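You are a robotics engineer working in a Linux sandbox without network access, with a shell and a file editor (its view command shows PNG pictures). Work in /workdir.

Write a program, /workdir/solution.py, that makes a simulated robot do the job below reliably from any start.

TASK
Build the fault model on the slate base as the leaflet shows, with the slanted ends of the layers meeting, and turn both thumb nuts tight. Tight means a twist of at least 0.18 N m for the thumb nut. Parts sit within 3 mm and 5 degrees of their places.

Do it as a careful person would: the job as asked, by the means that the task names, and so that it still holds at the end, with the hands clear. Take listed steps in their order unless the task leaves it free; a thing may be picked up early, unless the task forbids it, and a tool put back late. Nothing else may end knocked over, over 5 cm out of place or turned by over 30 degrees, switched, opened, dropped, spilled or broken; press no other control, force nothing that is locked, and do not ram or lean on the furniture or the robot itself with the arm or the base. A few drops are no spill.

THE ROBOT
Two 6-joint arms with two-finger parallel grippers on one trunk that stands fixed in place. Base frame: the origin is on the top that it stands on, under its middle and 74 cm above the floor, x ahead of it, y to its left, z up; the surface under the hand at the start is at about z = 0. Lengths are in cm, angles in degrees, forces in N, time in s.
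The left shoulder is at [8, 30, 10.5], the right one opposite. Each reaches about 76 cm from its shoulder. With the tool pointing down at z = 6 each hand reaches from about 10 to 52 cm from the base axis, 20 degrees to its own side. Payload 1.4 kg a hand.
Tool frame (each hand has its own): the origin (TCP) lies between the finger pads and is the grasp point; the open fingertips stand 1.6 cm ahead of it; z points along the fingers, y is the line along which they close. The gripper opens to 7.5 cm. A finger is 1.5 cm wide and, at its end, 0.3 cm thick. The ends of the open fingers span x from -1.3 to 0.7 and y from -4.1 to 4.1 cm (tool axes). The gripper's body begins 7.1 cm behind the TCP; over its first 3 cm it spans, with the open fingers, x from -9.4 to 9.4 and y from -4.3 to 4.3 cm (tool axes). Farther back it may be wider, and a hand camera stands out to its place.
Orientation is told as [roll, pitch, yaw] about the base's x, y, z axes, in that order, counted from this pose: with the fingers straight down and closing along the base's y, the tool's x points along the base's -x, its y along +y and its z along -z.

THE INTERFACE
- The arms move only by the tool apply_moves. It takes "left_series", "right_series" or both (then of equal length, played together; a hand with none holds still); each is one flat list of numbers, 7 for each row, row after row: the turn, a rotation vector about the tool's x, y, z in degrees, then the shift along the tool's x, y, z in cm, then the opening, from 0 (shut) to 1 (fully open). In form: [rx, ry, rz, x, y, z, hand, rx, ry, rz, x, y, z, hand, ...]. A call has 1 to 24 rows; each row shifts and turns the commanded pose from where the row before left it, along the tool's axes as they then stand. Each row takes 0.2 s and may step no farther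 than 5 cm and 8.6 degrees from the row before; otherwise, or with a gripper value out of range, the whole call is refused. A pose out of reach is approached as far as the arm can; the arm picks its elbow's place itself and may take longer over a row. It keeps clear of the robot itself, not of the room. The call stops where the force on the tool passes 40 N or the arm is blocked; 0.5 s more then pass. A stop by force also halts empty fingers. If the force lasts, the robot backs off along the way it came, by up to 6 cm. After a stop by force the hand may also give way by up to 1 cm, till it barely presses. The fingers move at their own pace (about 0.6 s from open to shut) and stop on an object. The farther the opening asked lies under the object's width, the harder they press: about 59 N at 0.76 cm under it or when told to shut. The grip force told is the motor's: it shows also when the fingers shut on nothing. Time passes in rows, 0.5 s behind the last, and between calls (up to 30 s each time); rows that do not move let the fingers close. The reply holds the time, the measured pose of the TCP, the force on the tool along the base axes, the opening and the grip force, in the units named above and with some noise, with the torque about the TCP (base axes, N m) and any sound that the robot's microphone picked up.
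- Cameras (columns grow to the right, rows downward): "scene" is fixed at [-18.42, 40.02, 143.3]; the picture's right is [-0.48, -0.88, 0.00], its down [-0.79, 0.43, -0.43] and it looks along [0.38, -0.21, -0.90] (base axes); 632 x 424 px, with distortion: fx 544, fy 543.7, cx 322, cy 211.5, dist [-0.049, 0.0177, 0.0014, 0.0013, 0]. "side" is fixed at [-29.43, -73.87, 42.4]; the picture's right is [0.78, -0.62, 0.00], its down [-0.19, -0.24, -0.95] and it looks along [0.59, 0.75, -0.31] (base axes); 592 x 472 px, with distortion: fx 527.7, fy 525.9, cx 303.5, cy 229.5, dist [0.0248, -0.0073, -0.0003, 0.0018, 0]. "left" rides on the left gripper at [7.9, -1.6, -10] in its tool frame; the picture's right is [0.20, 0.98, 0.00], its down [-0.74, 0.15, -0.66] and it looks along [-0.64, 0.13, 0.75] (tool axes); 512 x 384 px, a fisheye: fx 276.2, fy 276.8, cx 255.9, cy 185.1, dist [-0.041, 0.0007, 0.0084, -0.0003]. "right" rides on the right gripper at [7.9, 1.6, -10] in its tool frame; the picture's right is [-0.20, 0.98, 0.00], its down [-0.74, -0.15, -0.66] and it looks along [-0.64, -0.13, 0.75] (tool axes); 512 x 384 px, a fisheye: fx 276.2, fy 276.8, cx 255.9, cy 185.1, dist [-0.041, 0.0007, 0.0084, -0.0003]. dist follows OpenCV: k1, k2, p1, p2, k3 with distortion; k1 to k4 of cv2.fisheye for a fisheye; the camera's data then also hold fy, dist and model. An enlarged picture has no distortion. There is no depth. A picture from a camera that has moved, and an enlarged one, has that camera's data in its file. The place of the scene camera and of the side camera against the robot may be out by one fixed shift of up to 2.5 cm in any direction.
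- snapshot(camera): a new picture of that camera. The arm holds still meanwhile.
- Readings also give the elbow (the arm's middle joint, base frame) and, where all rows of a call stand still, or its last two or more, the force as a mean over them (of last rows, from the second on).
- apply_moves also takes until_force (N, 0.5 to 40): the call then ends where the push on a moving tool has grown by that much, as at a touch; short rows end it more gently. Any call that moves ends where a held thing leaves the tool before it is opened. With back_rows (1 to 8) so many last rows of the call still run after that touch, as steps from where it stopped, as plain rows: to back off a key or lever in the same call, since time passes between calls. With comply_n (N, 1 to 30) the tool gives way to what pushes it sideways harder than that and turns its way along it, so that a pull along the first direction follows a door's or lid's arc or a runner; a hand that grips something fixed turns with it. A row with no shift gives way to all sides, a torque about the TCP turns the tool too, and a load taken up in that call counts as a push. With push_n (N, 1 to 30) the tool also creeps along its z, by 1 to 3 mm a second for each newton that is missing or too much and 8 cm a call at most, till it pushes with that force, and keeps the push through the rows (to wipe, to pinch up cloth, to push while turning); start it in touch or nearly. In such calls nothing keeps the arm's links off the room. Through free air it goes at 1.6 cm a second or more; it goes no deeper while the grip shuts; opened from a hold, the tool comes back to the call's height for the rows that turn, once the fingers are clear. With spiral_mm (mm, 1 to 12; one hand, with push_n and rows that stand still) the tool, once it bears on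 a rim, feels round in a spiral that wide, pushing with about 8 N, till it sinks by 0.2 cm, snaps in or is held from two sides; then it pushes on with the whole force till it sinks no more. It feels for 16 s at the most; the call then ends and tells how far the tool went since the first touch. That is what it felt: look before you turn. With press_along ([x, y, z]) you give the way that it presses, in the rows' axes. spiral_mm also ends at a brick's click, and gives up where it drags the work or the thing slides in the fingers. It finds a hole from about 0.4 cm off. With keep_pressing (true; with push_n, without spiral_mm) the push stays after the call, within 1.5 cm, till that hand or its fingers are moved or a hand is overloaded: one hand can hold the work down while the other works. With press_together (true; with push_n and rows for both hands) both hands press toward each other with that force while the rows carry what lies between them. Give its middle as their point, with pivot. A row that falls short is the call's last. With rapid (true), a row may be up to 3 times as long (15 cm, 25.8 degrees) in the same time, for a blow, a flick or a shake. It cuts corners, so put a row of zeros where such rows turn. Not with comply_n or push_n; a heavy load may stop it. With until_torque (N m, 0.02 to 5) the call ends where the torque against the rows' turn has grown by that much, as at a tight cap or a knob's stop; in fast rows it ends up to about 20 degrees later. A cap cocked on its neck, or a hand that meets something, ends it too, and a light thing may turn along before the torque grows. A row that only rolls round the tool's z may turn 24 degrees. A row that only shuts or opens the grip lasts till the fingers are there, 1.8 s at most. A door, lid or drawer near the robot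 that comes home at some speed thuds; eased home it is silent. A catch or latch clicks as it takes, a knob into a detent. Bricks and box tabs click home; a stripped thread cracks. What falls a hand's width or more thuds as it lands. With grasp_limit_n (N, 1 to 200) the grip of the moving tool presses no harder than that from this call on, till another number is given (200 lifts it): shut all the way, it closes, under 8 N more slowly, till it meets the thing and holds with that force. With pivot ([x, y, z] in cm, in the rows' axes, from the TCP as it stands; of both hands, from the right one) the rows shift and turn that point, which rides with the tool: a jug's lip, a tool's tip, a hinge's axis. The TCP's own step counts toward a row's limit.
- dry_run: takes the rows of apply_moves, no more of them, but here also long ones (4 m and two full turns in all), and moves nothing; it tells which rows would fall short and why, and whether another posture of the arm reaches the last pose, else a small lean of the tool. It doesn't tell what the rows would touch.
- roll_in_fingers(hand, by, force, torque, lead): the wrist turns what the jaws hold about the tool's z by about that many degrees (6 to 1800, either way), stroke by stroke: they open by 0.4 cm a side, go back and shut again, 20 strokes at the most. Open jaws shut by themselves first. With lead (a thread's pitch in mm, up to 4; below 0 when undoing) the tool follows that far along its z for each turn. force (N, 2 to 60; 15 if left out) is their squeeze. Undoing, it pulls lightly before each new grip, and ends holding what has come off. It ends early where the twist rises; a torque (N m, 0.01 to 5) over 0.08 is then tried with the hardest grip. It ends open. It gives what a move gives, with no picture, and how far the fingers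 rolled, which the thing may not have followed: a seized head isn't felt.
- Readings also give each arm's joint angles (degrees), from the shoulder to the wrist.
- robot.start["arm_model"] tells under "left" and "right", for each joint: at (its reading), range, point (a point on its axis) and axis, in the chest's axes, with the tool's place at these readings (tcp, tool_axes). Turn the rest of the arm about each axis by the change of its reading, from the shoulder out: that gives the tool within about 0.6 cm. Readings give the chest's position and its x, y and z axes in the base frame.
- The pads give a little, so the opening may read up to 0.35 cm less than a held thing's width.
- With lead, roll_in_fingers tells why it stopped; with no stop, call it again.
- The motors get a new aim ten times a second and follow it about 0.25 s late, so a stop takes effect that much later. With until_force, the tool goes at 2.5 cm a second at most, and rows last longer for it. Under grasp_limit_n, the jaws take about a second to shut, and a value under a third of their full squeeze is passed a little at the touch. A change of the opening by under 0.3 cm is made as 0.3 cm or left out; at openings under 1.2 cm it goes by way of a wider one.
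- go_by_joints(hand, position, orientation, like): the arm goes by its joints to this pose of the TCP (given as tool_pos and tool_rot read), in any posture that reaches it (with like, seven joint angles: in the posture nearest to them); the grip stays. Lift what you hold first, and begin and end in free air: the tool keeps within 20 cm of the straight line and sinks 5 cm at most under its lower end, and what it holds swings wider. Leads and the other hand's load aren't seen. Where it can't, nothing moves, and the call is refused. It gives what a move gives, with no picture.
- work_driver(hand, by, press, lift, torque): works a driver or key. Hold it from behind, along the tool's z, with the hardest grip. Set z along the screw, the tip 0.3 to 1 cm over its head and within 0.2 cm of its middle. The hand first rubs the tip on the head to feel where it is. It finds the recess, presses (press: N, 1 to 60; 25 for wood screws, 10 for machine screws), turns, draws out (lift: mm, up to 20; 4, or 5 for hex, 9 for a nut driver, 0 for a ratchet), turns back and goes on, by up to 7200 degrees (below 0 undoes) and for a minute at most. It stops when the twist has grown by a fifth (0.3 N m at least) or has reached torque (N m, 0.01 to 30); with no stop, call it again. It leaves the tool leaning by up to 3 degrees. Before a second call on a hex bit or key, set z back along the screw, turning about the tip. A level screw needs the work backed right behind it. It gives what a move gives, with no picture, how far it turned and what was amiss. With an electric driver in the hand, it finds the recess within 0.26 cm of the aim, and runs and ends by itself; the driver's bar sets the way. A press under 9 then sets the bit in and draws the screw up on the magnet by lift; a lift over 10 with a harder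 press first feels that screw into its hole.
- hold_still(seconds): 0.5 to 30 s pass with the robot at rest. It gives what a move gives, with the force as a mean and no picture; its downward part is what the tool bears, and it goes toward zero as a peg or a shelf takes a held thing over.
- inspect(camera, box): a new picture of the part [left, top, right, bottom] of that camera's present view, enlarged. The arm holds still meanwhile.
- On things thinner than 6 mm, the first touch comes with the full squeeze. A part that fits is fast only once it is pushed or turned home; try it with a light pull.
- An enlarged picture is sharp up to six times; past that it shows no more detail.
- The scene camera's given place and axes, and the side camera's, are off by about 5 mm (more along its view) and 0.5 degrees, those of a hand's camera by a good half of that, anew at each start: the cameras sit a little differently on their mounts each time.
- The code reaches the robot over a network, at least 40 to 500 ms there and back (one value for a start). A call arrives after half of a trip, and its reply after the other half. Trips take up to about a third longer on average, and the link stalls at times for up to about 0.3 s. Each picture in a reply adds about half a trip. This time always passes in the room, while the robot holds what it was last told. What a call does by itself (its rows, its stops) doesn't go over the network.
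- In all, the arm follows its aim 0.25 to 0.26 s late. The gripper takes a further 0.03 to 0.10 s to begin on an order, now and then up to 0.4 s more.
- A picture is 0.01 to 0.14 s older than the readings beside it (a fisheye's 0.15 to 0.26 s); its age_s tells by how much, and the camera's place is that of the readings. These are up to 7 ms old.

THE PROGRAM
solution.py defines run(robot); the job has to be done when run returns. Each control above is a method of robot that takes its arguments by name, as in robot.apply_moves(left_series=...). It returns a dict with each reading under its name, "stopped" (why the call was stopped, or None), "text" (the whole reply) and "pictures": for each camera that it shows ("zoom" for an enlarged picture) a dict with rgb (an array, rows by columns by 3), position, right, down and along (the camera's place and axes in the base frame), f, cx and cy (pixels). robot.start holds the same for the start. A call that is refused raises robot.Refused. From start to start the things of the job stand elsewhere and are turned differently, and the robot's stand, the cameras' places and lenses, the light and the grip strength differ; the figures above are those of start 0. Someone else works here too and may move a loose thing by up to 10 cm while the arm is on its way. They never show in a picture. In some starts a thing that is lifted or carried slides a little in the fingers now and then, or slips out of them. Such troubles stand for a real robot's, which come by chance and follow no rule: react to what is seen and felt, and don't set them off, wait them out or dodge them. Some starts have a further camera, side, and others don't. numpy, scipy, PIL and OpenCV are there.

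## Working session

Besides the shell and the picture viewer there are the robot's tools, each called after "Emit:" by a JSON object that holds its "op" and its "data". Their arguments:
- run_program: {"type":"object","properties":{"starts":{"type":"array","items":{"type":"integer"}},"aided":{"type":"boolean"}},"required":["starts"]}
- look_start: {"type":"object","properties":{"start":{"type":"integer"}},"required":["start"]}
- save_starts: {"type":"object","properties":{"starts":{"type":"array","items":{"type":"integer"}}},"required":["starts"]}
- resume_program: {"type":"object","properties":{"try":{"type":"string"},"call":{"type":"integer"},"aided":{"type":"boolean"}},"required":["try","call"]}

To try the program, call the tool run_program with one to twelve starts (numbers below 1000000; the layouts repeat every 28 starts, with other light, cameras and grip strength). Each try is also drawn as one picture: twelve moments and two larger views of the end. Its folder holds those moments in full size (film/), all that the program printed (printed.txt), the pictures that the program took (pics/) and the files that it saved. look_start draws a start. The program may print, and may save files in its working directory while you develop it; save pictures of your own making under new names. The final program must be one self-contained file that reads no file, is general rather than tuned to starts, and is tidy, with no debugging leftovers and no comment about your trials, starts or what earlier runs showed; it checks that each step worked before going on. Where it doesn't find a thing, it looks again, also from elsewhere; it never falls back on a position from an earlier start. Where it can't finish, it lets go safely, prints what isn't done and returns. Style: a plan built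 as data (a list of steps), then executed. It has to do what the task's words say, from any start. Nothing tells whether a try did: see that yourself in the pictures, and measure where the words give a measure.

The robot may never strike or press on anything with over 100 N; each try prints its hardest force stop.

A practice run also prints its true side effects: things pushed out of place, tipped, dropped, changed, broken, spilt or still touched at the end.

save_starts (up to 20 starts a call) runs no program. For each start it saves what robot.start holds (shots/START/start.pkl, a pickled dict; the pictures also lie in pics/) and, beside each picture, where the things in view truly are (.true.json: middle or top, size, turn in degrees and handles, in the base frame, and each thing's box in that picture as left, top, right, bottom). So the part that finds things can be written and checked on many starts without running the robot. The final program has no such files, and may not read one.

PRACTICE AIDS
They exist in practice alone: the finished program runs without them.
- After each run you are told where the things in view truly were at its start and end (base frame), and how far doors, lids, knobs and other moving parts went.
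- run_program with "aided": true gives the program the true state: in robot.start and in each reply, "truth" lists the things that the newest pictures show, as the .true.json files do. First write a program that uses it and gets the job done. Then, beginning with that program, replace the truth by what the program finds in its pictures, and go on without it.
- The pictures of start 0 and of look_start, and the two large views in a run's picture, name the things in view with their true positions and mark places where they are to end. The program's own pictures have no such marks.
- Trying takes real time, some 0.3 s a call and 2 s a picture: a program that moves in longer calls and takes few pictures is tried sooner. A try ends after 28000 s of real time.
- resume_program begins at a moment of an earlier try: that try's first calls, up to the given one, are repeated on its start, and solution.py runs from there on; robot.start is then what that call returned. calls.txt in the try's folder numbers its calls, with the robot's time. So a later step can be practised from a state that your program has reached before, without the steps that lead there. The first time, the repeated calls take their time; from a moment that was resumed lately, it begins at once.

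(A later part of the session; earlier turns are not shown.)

```bash
cd /workdir && ls && wc -l src/*.py && cat build.sh final.py ed.py
```

```text
__pycache__
ba.py
build.sh
col.py
dev.py
ed.py
fake.py
final.py
guard.pkl
guard3.pkl
keep
log.txt
mont.py
pics
plan_test.py
runs
shots
solution.py
src
src_024
src_029
src_030
start0
stats.py
summ.sh
t_cal.py
t_fail.py
t_find.py
t_first.py
t_guard.py
t_guard2.py
t_guard3.py
t_guard4.py
t_odd.py
t_room.py
tab.py
tl.py
   156 src/a_geom.py
    60 src/b_cam.py
   294 src/c_shapes.py
   218 src/d_fit.py
    88 src/e_room.py
   190 src/f_calib.py
   304 src/g_arm.py
   202 src/h_room.py
   340 src/i_afind.py
    82 src/i_calibrate.py
   181 src/j_skills.py
   134 src/k_layers.py
   158 src/l_nuts.py
    91 src/m_plan.py
    40 src/x_base.py
    27 src/x_col.py
    83 src/x_dev.py
    34 src/x_drop.py
    31 src/x_exp1.py
    32 src/x_exp10.py
    36 src/x_exp11.py
    38 src/x_exp12.py
    28 src/x_exp2.py
    38 src/x_exp3.py
    52 src/x_exp4.py
    21 src/x_exp5.py
    25 src/x_exp6.py
    45 src/x_exp7.py
    27 src/x_exp8.py
    15 src/x_exp9.py
  3070 total
#!/bin/bash
# usage: build.sh files...   (a_.. to h_.. are always included)
cd /workdir/src; python3 - "$@" <<'Q'
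import sys,glob
fs=sorted(glob.glob('[a-w]_*.py'))+sys.argv[1:]
open('/workdir/solution.py','w').write('\n\n'.join(open(f).read().rstrip('\n')+'\n' for f in fs))
Q
"""Build the final solution.py: no dev lines."""
import glob,re,ast,builtins
parts=[''.join(l for l in open(f) if not l.rstrip().endswith('# dev')).rstrip('\n')+'\n' for f in sorted(glob.glob('/workdir/src/[a-w]_*.py'))]
s='\n\n'.join(parts); tree=ast.parse(s)
known=set(dir(builtins))
for n in ast.walk(tree):
    if isinstance(n,(ast.FunctionDef,ast.ClassDef)): known.add(n.name)
    elif isinstance(n,ast.Name) and not isinstance(n.ctx,ast.Load): known.add(n.id)
    elif isinstance(n,ast.arg): known.add(n.arg)
    elif isinstance(n,ast.alias): known.add(n.asname or n.name)
    elif isinstance(n,ast.ExceptHandler): known.add(n.name)
used={n.id for n in ast.walk(tree) if isinstance(n,ast.Name) and isinstance(n.ctx,ast.Load)}
attrs={n.attr for n in ast.walk(tree) if isinstance(n,ast.Attribute) and isinstance(n.ctx,ast.Load)}
sets={n.attr for n in ast.walk(tree) if isinstance(n,ast.Attribute) and not isinstance(n.ctx,ast.Load)}
print('undefined',used-known,'\nunused',(known-set(dir(builtins))-used-attrs)|(sets-attrs),'\nlong',[k+1 for k,l in enumerate(s.split('\n')) if len(l)>120], len(s.split('\n')))
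import sys
open(sys.argv[1] if len(sys.argv)>1 else '/workdir/solution.py','w').write(s)
def sub(path, old, new, count=1):
    path='/workdir/src/'+path
    s=open(path).read(); assert old in s,(path,old); open(path,'w').write(s.replace(old,new,count))
def between(path, a, b, new):
    path='/workdir/src/'+path
    s=open(path).read(); i=s.index(a); j=s.index(b,i) if b else len(s); open(path,'w').write(s[:i]+new+s[j:])
```

```bash
cd /workdir && cat src/a_geom.py src/b_cam.py src/c_shapes.py
```

```text
import cmath
import copy
import functools
import itertools
import math

import numpy as np
import cv2
from scipy import ndimage
from scipy.spatial import ConvexHull
from scipy.spatial.distance import cdist
from scipy.spatial.transform import Rotation

# ---------------------------------------------------------------- geometry
# A pose is a 4 x 4 matrix, in cm.

DOWN = np.diag([-1.0, 1.0, -1.0])
UP = np.array([0.0, 0.0, 1.0])


def pose(R=None, p=(0, 0, 0)):
    T = np.eye(4)
    if R is not None:
        T[:3, :3] = R
    T[:3, 3] = p
    return T


def shift(x=0.0, y=0.0, z=0.0):
    return pose(None, (x, y, z))


def rot(vector):
    """Rotation matrix of a rotation vector in degrees."""
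    return cv2.Rodrigues(np.radians(np.asarray(vector, float)))[0]


def rotvec(R):
    return Rotation.from_matrix(R[:3, :3]).as_rotvec(degrees=True)


def turn(x=0.0, y=0.0, z=0.0):
    return pose(rot((x, y, z)))


def inv(T):
    R = T[:3, :3].T
    return pose(R, -R @ T[:3, 3])


def apply(T, points):
    return np.asarray(points, float) @ T[:3, :3].T + T[:3, 3]


def flat(x, y, yaw, z=0.0):
    return pose(rot((0, 0, yaw)), (x, y, z))


def yaw_of(T):
    return np.degrees(np.arctan2(T[1, 0], T[0, 0]))


def tilt_of(T):
    return np.degrees(np.arccos(np.clip(T[2, 2], -1, 1)))


def wrap(angle):
    return (angle + 180.0) % 360.0 - 180.0


def gap(A, B):
    """Distance and angle between two poses."""
    cos = (np.trace(A[:3, :3].T @ B[:3, :3]) - 1) / 2
    return np.linalg.norm(A[:3, 3] - B[:3, 3]), np.degrees(np.arccos(np.clip(cos, -1, 1)))


def blend(A, B, t):
    R = A[:3, :3] @ rot(t * rotvec(A[:3, :3].T @ B[:3, :3]))
    return pose(R, (1 - t) * A[:3, 3] + t * B[:3, 3])


def tool_pose(reading, side):
    R = Rotation.from_euler("xyz", reading[side + "_tool_rot"], degrees=True).as_matrix()
    return pose(R @ DOWN, reading[side + "_tool_pos"])


class Kinematics:
    """One arm: a turning foot, three parallel hinges, a side hinge and a roll.

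    Joint values count from the posture with the upper arm upright and the tool down.
    """

    USED = [0, 1, 3, 4, 5, 6]
    ZERO = np.array([0.0, 0.0, 90.0, 90.0, 90.0, 0.0])
    AXES = np.array([[0, 0, 1], [0, 1, 0], [0, 1, 0], [0, 1, 0], [1, 0, 0], [0, 0, 1]], float)

    def __init__(self, model, chest):
        at = np.array(model["at"])[self.USED]
        T, points, signs = np.eye(4), [], []
        for k, i in enumerate(self.USED):
            point, axis = np.array(model["point"][i]) + chest, np.array(model["axis"][i])
            points.append(apply(T, point))
            signs.append(np.sign(T[:3, :3] @ axis @ self.AXES[k]))
            R = rot(axis * (self.ZERO[k] - at[k]))
            T = T @ pose(R, point - R @ point)
        self.signs = np.array(signs)
        self.limits = np.sort((np.array(model["range"])[self.USED] - self.ZERO[:, None]) * self.signs[:, None])
        self.points = np.array(points)
        self.points[:, 1] = points[0][1]
        self.points[4] = self.points[5] = (points[5][0], points[0][1], points[4][2])
        self.foot = self.points[0]
        self.home = pose(DOWN, apply(T, np.array(model["tcp"]) + chest))
        self.home[1, 3] = self.foot[1]
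        self.wrist = apply(inv(self.home), self.points[4])

    def joints(self, reading):
        return (np.array(reading)[self.USED] - self.ZERO) * self.signs

    def frames(self, q):
        """How each link is moved from the zero posture; q may hold many postures."""
        angle = np.radians(q)[..., None, None]
        K = np.cross(np.eye(3), self.AXES[:, None])
        R = np.eye(3) + np.sin(angle) * K + (1 - np.cos(angle)) * (K @ K)
        T = np.tile(np.eye(4), R.shape[:-2] + (1, 1))
        T[..., :3, :3], T[..., :3, 3] = R, self.points - (R @ self.points[:, :, None])[..., 0]
        for i in range(1, 6):
            T[..., i, :, :] = T[..., i - 1, :, :] @ T[..., i, :, :]
        return T

    def forward(self, q):
        return self.frames(q)[..., 5, :, :] @ self.home

    def inverse(self, T):
        """Joint values for a tool pose, or None where the arm is too short."""
        P = self.points
        W = T[:3, :3] @ self.wrist + T[:3, 3]
        dx, dy = W[0] - P[0, 0], W[1] - P[0, 1]
        swing = math.atan2(dy, dx)
        c, s = math.cos(swing), math.sin(swing)
        M = np.array([[c, s, 0], [-s, c, 0], [0, 0, 1]]) @ T[:3, :3] @ DOWN
        side = math.asin(max(-1.0, min(1.0, -M[1, 2])))
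        pitch, roll = math.atan2(M[0, 2], M[2, 2]), math.atan2(M[1, 0], M[1, 1])
        upper, fore, hand = (complex(d[2], d[0]) for d in np.diff(P[1:5], axis=0))
        reach = complex(W[2] - P[1, 2], math.hypot(dx, dy) - P[1, 0] + P[0, 0]) - hand * cmath.exp(1j * pitch)
        cos = (abs(reach) ** 2 - abs(upper) ** 2 - abs(fore) ** 2) / (2 * abs(upper) * abs(fore))
        if abs(cos) >= 1:
            return None
        elbow = math.acos(cos) - cmath.phase(fore / upper)
        shoulder = cmath.phase(reach / (upper + fore * cmath.exp(1j * elbow)))
        return np.degrees([swing, shoulder, elbow, pitch - shoulder - elbow, side, roll])

    def margin(self, q):
        """Degrees that the tightest joint has to spare; a nearly stretched elbow counts as tight."""
        if q is None:
            return -90.0
        return min((q - self.limits[:, 0]).min(), (self.limits[:, 1] - q).min(), q[2] + 62.0)
# ---------------------------------------------------------------- cameras


class View:
    """A picture with its lens; T is the camera's pose (x right, y down, z along)."""

    def __init__(self, picture):
        self.rgb = np.ascontiguousarray(picture["rgb"])
        self.levels = self.rgb.astype(np.float32)
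        self.height, self.width = self.rgb.shape[:2]
        u, _, v = np.linalg.svd(np.array([picture["right"], picture["down"], picture["along"]], float).T)
        self.T = pose(u @ v, picture["position"])
        self.f = np.array([picture["f"], picture.get("fy", picture["f"])], float)
        self.centre = np.array([picture["cx"], picture["cy"]], float)
        self.model = picture.get("model")
        self.dist = np.array(picture["dist"], float) if self.model else None
        self.blur = 1.0 if self.model else 1.3

    def pixels(self, local):
        """Pixels of points that are given in the camera's own frame."""
        local = np.asarray(local, float)
        xy, z = local[..., :2], local[..., 2:]
        if self.model == "fisheye":
            r = np.maximum(np.linalg.norm(xy, axis=-1, keepdims=True), 1e-9)
            a = np.arctan2(r, z)
            k, a2 = self.dist, a * a
            xy = xy / r * a * (1 + a2 * (k[0] + a2 * (k[1] + a2 * (k[2] + a2 * k[3]))))
        else:
            xy = xy / np.maximum(z, 1e-3)
            if self.model:
                k1, k2, p1, p2, k3 = self.dist
                x, y = xy[..., 0], xy[..., 1]
                r2 = x * x + y * y
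                gain = 1 + r2 * (k1 + r2 * (k2 + r2 * k3))
                xy = np.stack([x * gain + 2 * p1 * x * y + p2 * (r2 + 2 * x * x),
                               y * gain + p1 * (r2 + 2 * y * y) + 2 * p2 * x * y], -1)
        return xy * self.f + self.centre

    def project(self, points):
        return self.pixels(apply(inv(self.T), points))

    def rays(self, pixels):
        """Unit directions, in the camera's own frame, of pixels."""
        pixels = np.asarray(pixels, float).reshape(-1, 2)
        xy = (pixels - self.centre) / self.f
        if self.model == "fisheye":
            r = np.maximum(np.linalg.norm(xy, axis=1, keepdims=True), 1e-9)
            a, k = r.copy(), self.dist
            for _ in range(8):
                a2 = a * a
                a = r / (1 + a2 * (k[0] + a2 * (k[1] + a2 * (k[2] + a2 * k[3]))))
            return np.hstack([xy / r * np.sin(a), np.cos(a)])
        if self.model:
            xy = cv2.undistortPoints(xy[:, None], np.eye(3), self.dist)[:, 0]
        out = np.hstack([xy, np.ones((len(xy), 1))])
        return out / np.linalg.norm(out, axis=1, keepdims=True)

    def on_plane(self, pixels, z=0.0):
        rays = self.rays(pixels) @ self.T[:3, :3].T
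        return self.T[:3, 3] + rays * ((z - self.T[2, 3]) / rays[:, 2:])
# ---------------------------------------------------------------- the kit
# The base's frame lies on the table under its middle, x along the rods, the label toward -y.
# A layer's frame lies on its underside at the inner hole, x toward its square end.

SLATE_TOP = 2.2
SLATE_OUTLINE = ((13.46, 5.945, 0.2), (13.435, 5.915, 2.15))
INNER_ROD, OUTER_ROD = 5.2, 9.0
INNER_TOP, OUTER_TOP = 13.4, 12.6
ROD_RADIUS = 0.29
WIDTH = 4.6
SQUARE_END = 5.3
HOLE_RADIUS = 0.375
SLANT = math.tan(math.radians(25))
FAULT_GAP = 0.08
THICKNESS = {"pink": 2.4, "red": 1.6, "black": 1.3, "blue": 1.6, "cream": 2.0, "yellow": 2.4, "green": 1.3}
STACKS = {-1: ("pink", "red", "black", "blue", "cream", "green"),
          1: ("red", "black", "blue", "cream", "yellow", "green")}
MODEL_TOP = SLATE_TOP + sum(THICKNESS[colour] for colour in STACKS[1])
NUT_RADIUS, NUT_FACE, NUT_HOLE, NUT_HEIGHT = 1.3, 1.18, 0.325, 1.45
NUT_BOSS, BOSS_RADIUS = 0.52, 0.8
NUT_STARTS = INNER_TOP - 0.4
FINGER_REACH, FINGER_HALF = 1.6, 0.65


def grasp_pose(along, lift, lean, way=1):
    """The tool's pose in a thing's frame, with the fingertips at along and lift.

    The camera is on the side of way * x, and the hand leans toward it.
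    """
    return (shift(along, 0, lift + FINGER_HALF * abs(math.sin(math.radians(lean)))) @ turn(z=90 + 90 * way)
            @ pose(DOWN) @ turn(y=-lean) @ shift(z=-FINGER_REACH))


class Solid:
    """The convex hull of some points."""

    def __init__(self, corners):
        self.corners = np.array(corners, float)
        self.planes = np.unique(np.round(ConvexHull(self.corners).equations, 5) + 0.0, axis=0)

    def height(self, points):
        """How far points lie outside the nearest face; below zero inside."""
        return (points @ self.planes[:, :3].T + self.planes[:, 3]).max(-1)

    def hides(self, eye, points, grow=0.0):
        start = self.planes[:, :3] @ eye + self.planes[:, 3] - grow
        slope = (points - eye) @ self.planes[:, :3].T
        slope = np.where(np.abs(slope) < 1e-9, 1e-9, slope)
        t = -start / slope
        enter = np.where(slope < 0, t, 0).max(1)
        return enter < np.where(slope > 0, t, 1).min(1)

    def edges(self):
        on = np.abs(self.corners @ self.planes[:, :3].T + self.planes[:, 3]) < 1e-3
        pairs = itertools.combinations(range(len(self.corners)), 2)
        return [(self.corners[i], self.corners[j], self.planes[on[i] & on[j]])
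                for i, j in pairs if (on[i] & on[j]).sum() == 2]


def box(x, y, z):
    return Solid(list(itertools.product(x, y, z)))


def line_marks(a, b, step, weight=1.0):
    """Rows of point, direction and weight along a straight edge."""
    a, b = np.asarray(a, float), np.asarray(b, float)
    length = np.linalg.norm(b - a)
    n = max(1, int(length / step))
    t = (np.arange(n)[:, None] + 0.75) / (n + 0.5)
    return np.hstack([a + t * (b - a), np.tile(np.r_[(b - a) / length, weight], (n, 1))])


def arc_marks(centre, radius, n, weight=1.0, middle=0.0, span=2 * np.pi):
    a = middle + span * ((np.arange(n) + 0.5) / n - 0.5)
    c, s, o = np.cos(a), np.sin(a), np.zeros(n)
    return np.c_[centre[0] + radius * c, centre[1] + radius * s, centre[2] + o, -s, c, o, o + weight]


def flank_marks(eye, x, lower, upper, step, weight=1.0):
    """Both outlines of an upright cone or cylinder; lower and upper are (radius, height)."""
    toward = math.atan2(eye[1], eye[0] - x)
    half = math.acos(min(0.9, lower[0] / max(math.hypot(eye[1], eye[0] - x), 1e-6)))
    return [line_marks(*[(x + r * math.cos(a), r * math.sin(a), z) for r, z in (lower, upper)], step, weight)
            for a in (toward - half, toward + half)]


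def dots(xs, ys, z):
    return np.array([(x, y, z) for x in xs for y in ys], float)


def border(x0, x1, y, z):
    """Points round a level rectangle."""
    return np.vstack([dots(np.linspace(x0 + 1, x1 - 1, 6), (-y, y), z), dots((x0, x1), np.linspace(1 - y, y - 1, 4), z)])


class Shape:
    """How a thing is searched for.

    By colour: it has tints, and points inside and around its face; it needs a share of bare table around it and
    a share of itself in sight; pitch, headings and ways_round are the poses to try.
    By its edges: marks gives points on them; clear is the share of them that a good fit finds; those at an x
    below telling tell it from its likes.
    """

    bare, in_sight, pitch, headings, ways_round = 0.35, 0.8, 0.8, range(-90, 90, 10), (0,)
    clear, telling, has_ends, upside_down = 0.55, math.inf, True, False

    def half_turn(self):
        """The frame that the shape has when it counts as turned over."""
        return shift(z=self.top) @ turn(x=180)


class Block(Shape):
    """A flat-faced thing."""

    def __init__(self, solid):
        self.solid, self.solids = solid, [solid]
        self.edges = solid.edges()
        points = np.vstack([solid.corners] + [line_marks(a, b, 1.5)[:, :3] for a, b, _ in self.edges])
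        self.balls = np.c_[points, np.zeros(len(points))]

    def outline(self, eye, step):
        marks = []
        for a, b, planes in self.edges:
            facing = (planes[:, :3] @ eye + planes[:, 3]) / np.linalg.norm(eye - (a + b) / 2)
            if facing.max() > 0.04:
                marks.append(line_marks(a, b, step, 0.6 if facing.min() > 0.04 else 1.0))
        return marks


class Layer(Block):
    """One stratum; side is -1 for the leaflet's left block and 1 for its right one."""

    clear, ways_round = 0.7, (0, 180)
    width, apertures, bores = WIDTH, (7.2, 6.0), (0, OUTER_ROD - INNER_ROD)

    def __init__(self, side, level, upside_down=False):
        self.side, self.level, self.upside_down, self.colour = side, level, upside_down, STACKS[side][level]
        self.name = "%s %s layer" % ("left" if side < 0 else "right", self.colour)
        self.top = THICKNESS[self.colour]
        self.floor = SLATE_TOP + sum(THICKNESS[colour] for colour in STACKS[side][:level])
        middle = (SLATE_TOP + MODEL_TOP) / 2
        ends = [FAULT_GAP - INNER_ROD + side * SLANT * (middle - self.floor - z) for z in (0, self.top)]
        ends = ends[::-1] if upside_down else ends
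        profile = [(ends[0], 0), (ends[1], self.top), (SQUARE_END, self.top), (SQUARE_END, 0)]
        super().__init__(Solid([(x, y, z) for x, z in profile for y in (-WIDTH / 2, WIDTH / 2)]))
        self.ends = ends  # dev
        self.tints, self.telling = (self.colour,), max(ends) + 0.01
        self.inside = dots(np.linspace(max(ends) + 0.5, SQUARE_END - 0.5, 6), (-1.7, -0.9, 0.9, 1.7), self.top)
        self.balls = np.vstack([self.balls, np.c_[self.inside, np.zeros(len(self.inside))]])
        self.around = border(min(ends) - 1, SQUARE_END + 1, WIDTH / 2 + 1, self.top / 2)
        self.middle = np.array([(min(ends) + SQUARE_END) / 2, 0, self.top / 2])
        self.seat = flat(side * INNER_ROD, 0, 0 if side > 0 else 180, self.floor)

    @staticmethod
    def is_seated(miss):
        """Whether a pose, as seen from its seat, is that of a layer that lies flat there."""
        return np.hypot(*miss[:2, 3]) < 0.7 and abs(miss[2, 3]) < 0.35 and gap(miss, np.eye(4))[1] < 4.5

    def turned_over(self):
        return Layer(self.side, self.level, not self.upside_down)

    @staticmethod
    def attitudes():
        """The ways that it may be turned after a fall, with this side up."""
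        tilts = [(roll, 0) for roll in range(-72, 91, 18)] + [(0, pitch) for pitch in (-65, -45, -30, -15, 15, 30, 45, 65, 90)]
        return [turn(z=heading) @ turn(y=pitch) @ turn(x=roll)
                for roll, pitch in tilts + list(itertools.product((-25, 25), (-18, 18))) for heading in range(0, 360, 8)]

    def carrying_grasps(self):
        reach = (SQUARE_END - self.telling) / 2 - 1.3
        return [grasp_pose((SQUARE_END + self.telling) / 2 + way * share * reach, lift, lean, way)
                for lift in (self.top / 5, self.top / 2) for share in (0, 0.5, -0.5, 1, -1)
                for lean in (15, 0, 30, 45, -10, -20, -30) for way in (1, -1)]

    def holes(self, eye):
        z = self.top if eye[2] > self.top else 0.0
        return [arc_marks((x, 0, z), HOLE_RADIUS, 12, 1.5) for x in self.bores]

    def marks(self, eye, step):
        return np.vstack(self.outline(eye, step) + self.holes(eye))


class Base(Block):
    """The slate with its four rods."""

    name, tints = "slate base", ("black",)
    in_sight, pitch = 0.6, 1.5
    haunt = box((22, 90), (-36, 36), (0, INNER_TOP + 0.2))
    inside = np.vstack([border(-12.3, 12.3, 4.8, SLATE_TOP), border(-11.3, 11.3, 3.6, SLATE_TOP)])
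    around = border(-14.8, 14.8, 7.3, SLATE_TOP / 2)
    middle = np.array([0, 0, SLATE_TOP / 2])

    def __init__(self):
        super().__init__(Solid([(u * x, v * y, z) for x, y, z in SLATE_OUTLINE for u in (-1, 1) for v in (-1, 1)]))
        self.solids += [box((side * x - 0.3, side * x + 0.3), (-0.3, 0.3), (0, top)) for side in (-1, 1)
                        for x, top in ((INNER_ROD, INNER_TOP), (OUTER_ROD, OUTER_TOP))]

    def rods(self, eye, step):
        marks = []
        for x, top, cone, tip in ((INNER_ROD, INNER_TOP, 0.1, 0.2), (OUTER_ROD, OUTER_TOP, 0.45, 0.13)):
            for side in (-1, 1):
                marks += flank_marks(eye, side * x, (ROD_RADIUS, SLATE_TOP), (ROD_RADIUS, top - cone), step, 0.5)
                away = math.atan2(-eye[1], side * x - eye[0])
                marks.append(arc_marks((side * x, 0, top - 0.05), tip, 3, 1.0, away, 2.4))
                marks.append(arc_marks((side * x, 0, SLATE_TOP), ROD_RADIUS, 3, 0.7, away + np.pi, 2.4))
        return marks

    def marks(self, eye, step):
        return np.vstack(self.outline(eye, step) + self.rods(eye, step))


class Stud(Shape):
    """The threaded end of an inner rod, in the base's frame."""

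    has_ends = False

    def __init__(self, side):
        self.middle = np.array([side * INNER_ROD, 0, INNER_TOP])

    def marks(self, eye, step):
        x = self.middle[0]
        flanks = flank_marks(eye, x, (ROD_RADIUS, MODEL_TOP + 0.15), (ROD_RADIUS, INNER_TOP - 0.1), step / 1.5)
        return np.vstack(flanks + [arc_marks(self.middle, 0.2, 16)])


class Nut(Shape):
    """A knurled disc on a boss; its frame lies on its underside."""

    name, tints = "thumb nut", ("amber", "yellow", "cream")
    bare, in_sight, pitch, headings, has_ends = 0.7, 0.9, 0.5, (0,), False
    inside, around = (arc_marks((0, 0, z), radius, 10)[:, :3] for radius, z in ((0.8, NUT_HEIGHT), (2.2, 0.7)))
    top, clear, width, apertures, bores = NUT_HEIGHT, 0.6, 2 * NUT_RADIUS, (5.0, 4.0), (0,)

    def __init__(self, upside_down=False):
        self.upside_down = upside_down
        self.disc = (0, NUT_HEIGHT - NUT_BOSS) if upside_down else (NUT_BOSS, NUT_HEIGHT)
        self.middle = np.array([0, 0, np.mean(self.disc)])
        rims = np.vstack([arc_marks((0, 0, z), NUT_RADIUS, 12, middle=np.pi / 12)[:, :3] for z in (0, NUT_HEIGHT)])
        self.solid = Solid(rims)
        self.solids = [self.solid]
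        self.balls = np.c_[rims, np.zeros(len(rims))]

    @staticmethod
    def is_seated(miss):
        """Whether a pose, as seen from where the thread takes it, is that of a nut on its rod."""
        return np.hypot(*miss[:2, 3]) < 0.6 and -1.2 < miss[2, 3] < 0.3 and tilt_of(miss) < 15

    def turned_over(self):
        return Nut(not self.upside_down)

    @staticmethod
    def attitudes():
        return [np.eye(4)] + [turn(z=heading) @ turn(y=tilt) for tilt in (25, 50, 90) for heading in range(0, 360, 20)]

    def carrying_grasps(self):
        return [turn(z=heading) @ grasp_pose(-lean / 90, 0.3, lean)
                for lean in (20, 0, 40, -15, -30, 50) for heading in range(0, 360, 30)]

    def marks(self, eye, step):
        toward, n, (low, high) = math.atan2(eye[1], eye[0]), int(np.clip(8 / step, 16, 60)), self.disc
        slope = np.hypot(*eye[:2]) / max(eye[2] - NUT_HEIGHT, 1e-3)
        marks = [arc_marks((0, 0, NUT_HEIGHT), NUT_HOLE, n // 2)] if slope < 8 else []
        if step < 0.25 and slope < 3 and not self.upside_down:
            return np.vstack(marks + [arc_marks((0, 0, high), NUT_FACE, n),
                                      arc_marks((0, 0, low), NUT_RADIUS - 0.06, n // 4, 0.3, toward, 2.4)])
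        rim = arc_marks((0, 0, high - 0.07), NUT_RADIUS - 0.05, n // 2, 1.0, toward + np.pi, np.pi)
        if self.upside_down:
            over_boss = rim[:, :2] + eye[:2] / np.hypot(*eye[:2]) * min(slope * NUT_BOSS, 1.0)
            rim = rim[np.linalg.norm(over_boss, axis=1) > BOSS_RADIUS + 0.05]
            marks += [arc_marks((0, 0, NUT_HEIGHT), BOSS_RADIUS, n * 3 // 4),
                      arc_marks((0, 0, high - 0.1), NUT_RADIUS - 0.07, n // 2, 0.8, toward, 2.8)]
        if slope > 0.15:
            marks += flank_marks(eye, 0, (NUT_RADIUS, low), (NUT_RADIUS, high - 0.1), step)
        return np.vstack(marks + [rim, arc_marks((0, 0, low), NUT_RADIUS - 0.05, n // 2, 0.8, toward, 2.8)])


class Leaflet(Shape):
    """A board that leans back from its front edge, at -y."""

    name, tints = "leaflet", ("cream",)
    bare, in_sight, pitch, headings = 0.01, 0.45, 1.5, range(-120, -59, 4)
    haunt = box((58, 90), (-55, 55), (0, 27))
    FACE = np.array([(-21, -9.65, 0), (21, -9.65, 0), (21, 4.5, 26.5), (-21, 4.5, 26.5)])
    middle = FACE.mean(0)

    def __init__(self):
        self.solid = Solid(np.vstack([self.FACE, [(-21, 9.65, 0), (21, 9.65, 0)]]))
        self.solids = [self.solid]
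        rim = self.marks(None, 4.0)[:, :3] - self.middle
        self.inside, self.around = self.middle + 0.94 * rim, self.middle + 1.09 * rim

    def marks(self, eye, step):
        return np.vstack([line_marks(a, b, step) for a, b in zip(self.FACE, np.roll(self.FACE, 1, 0))])
```

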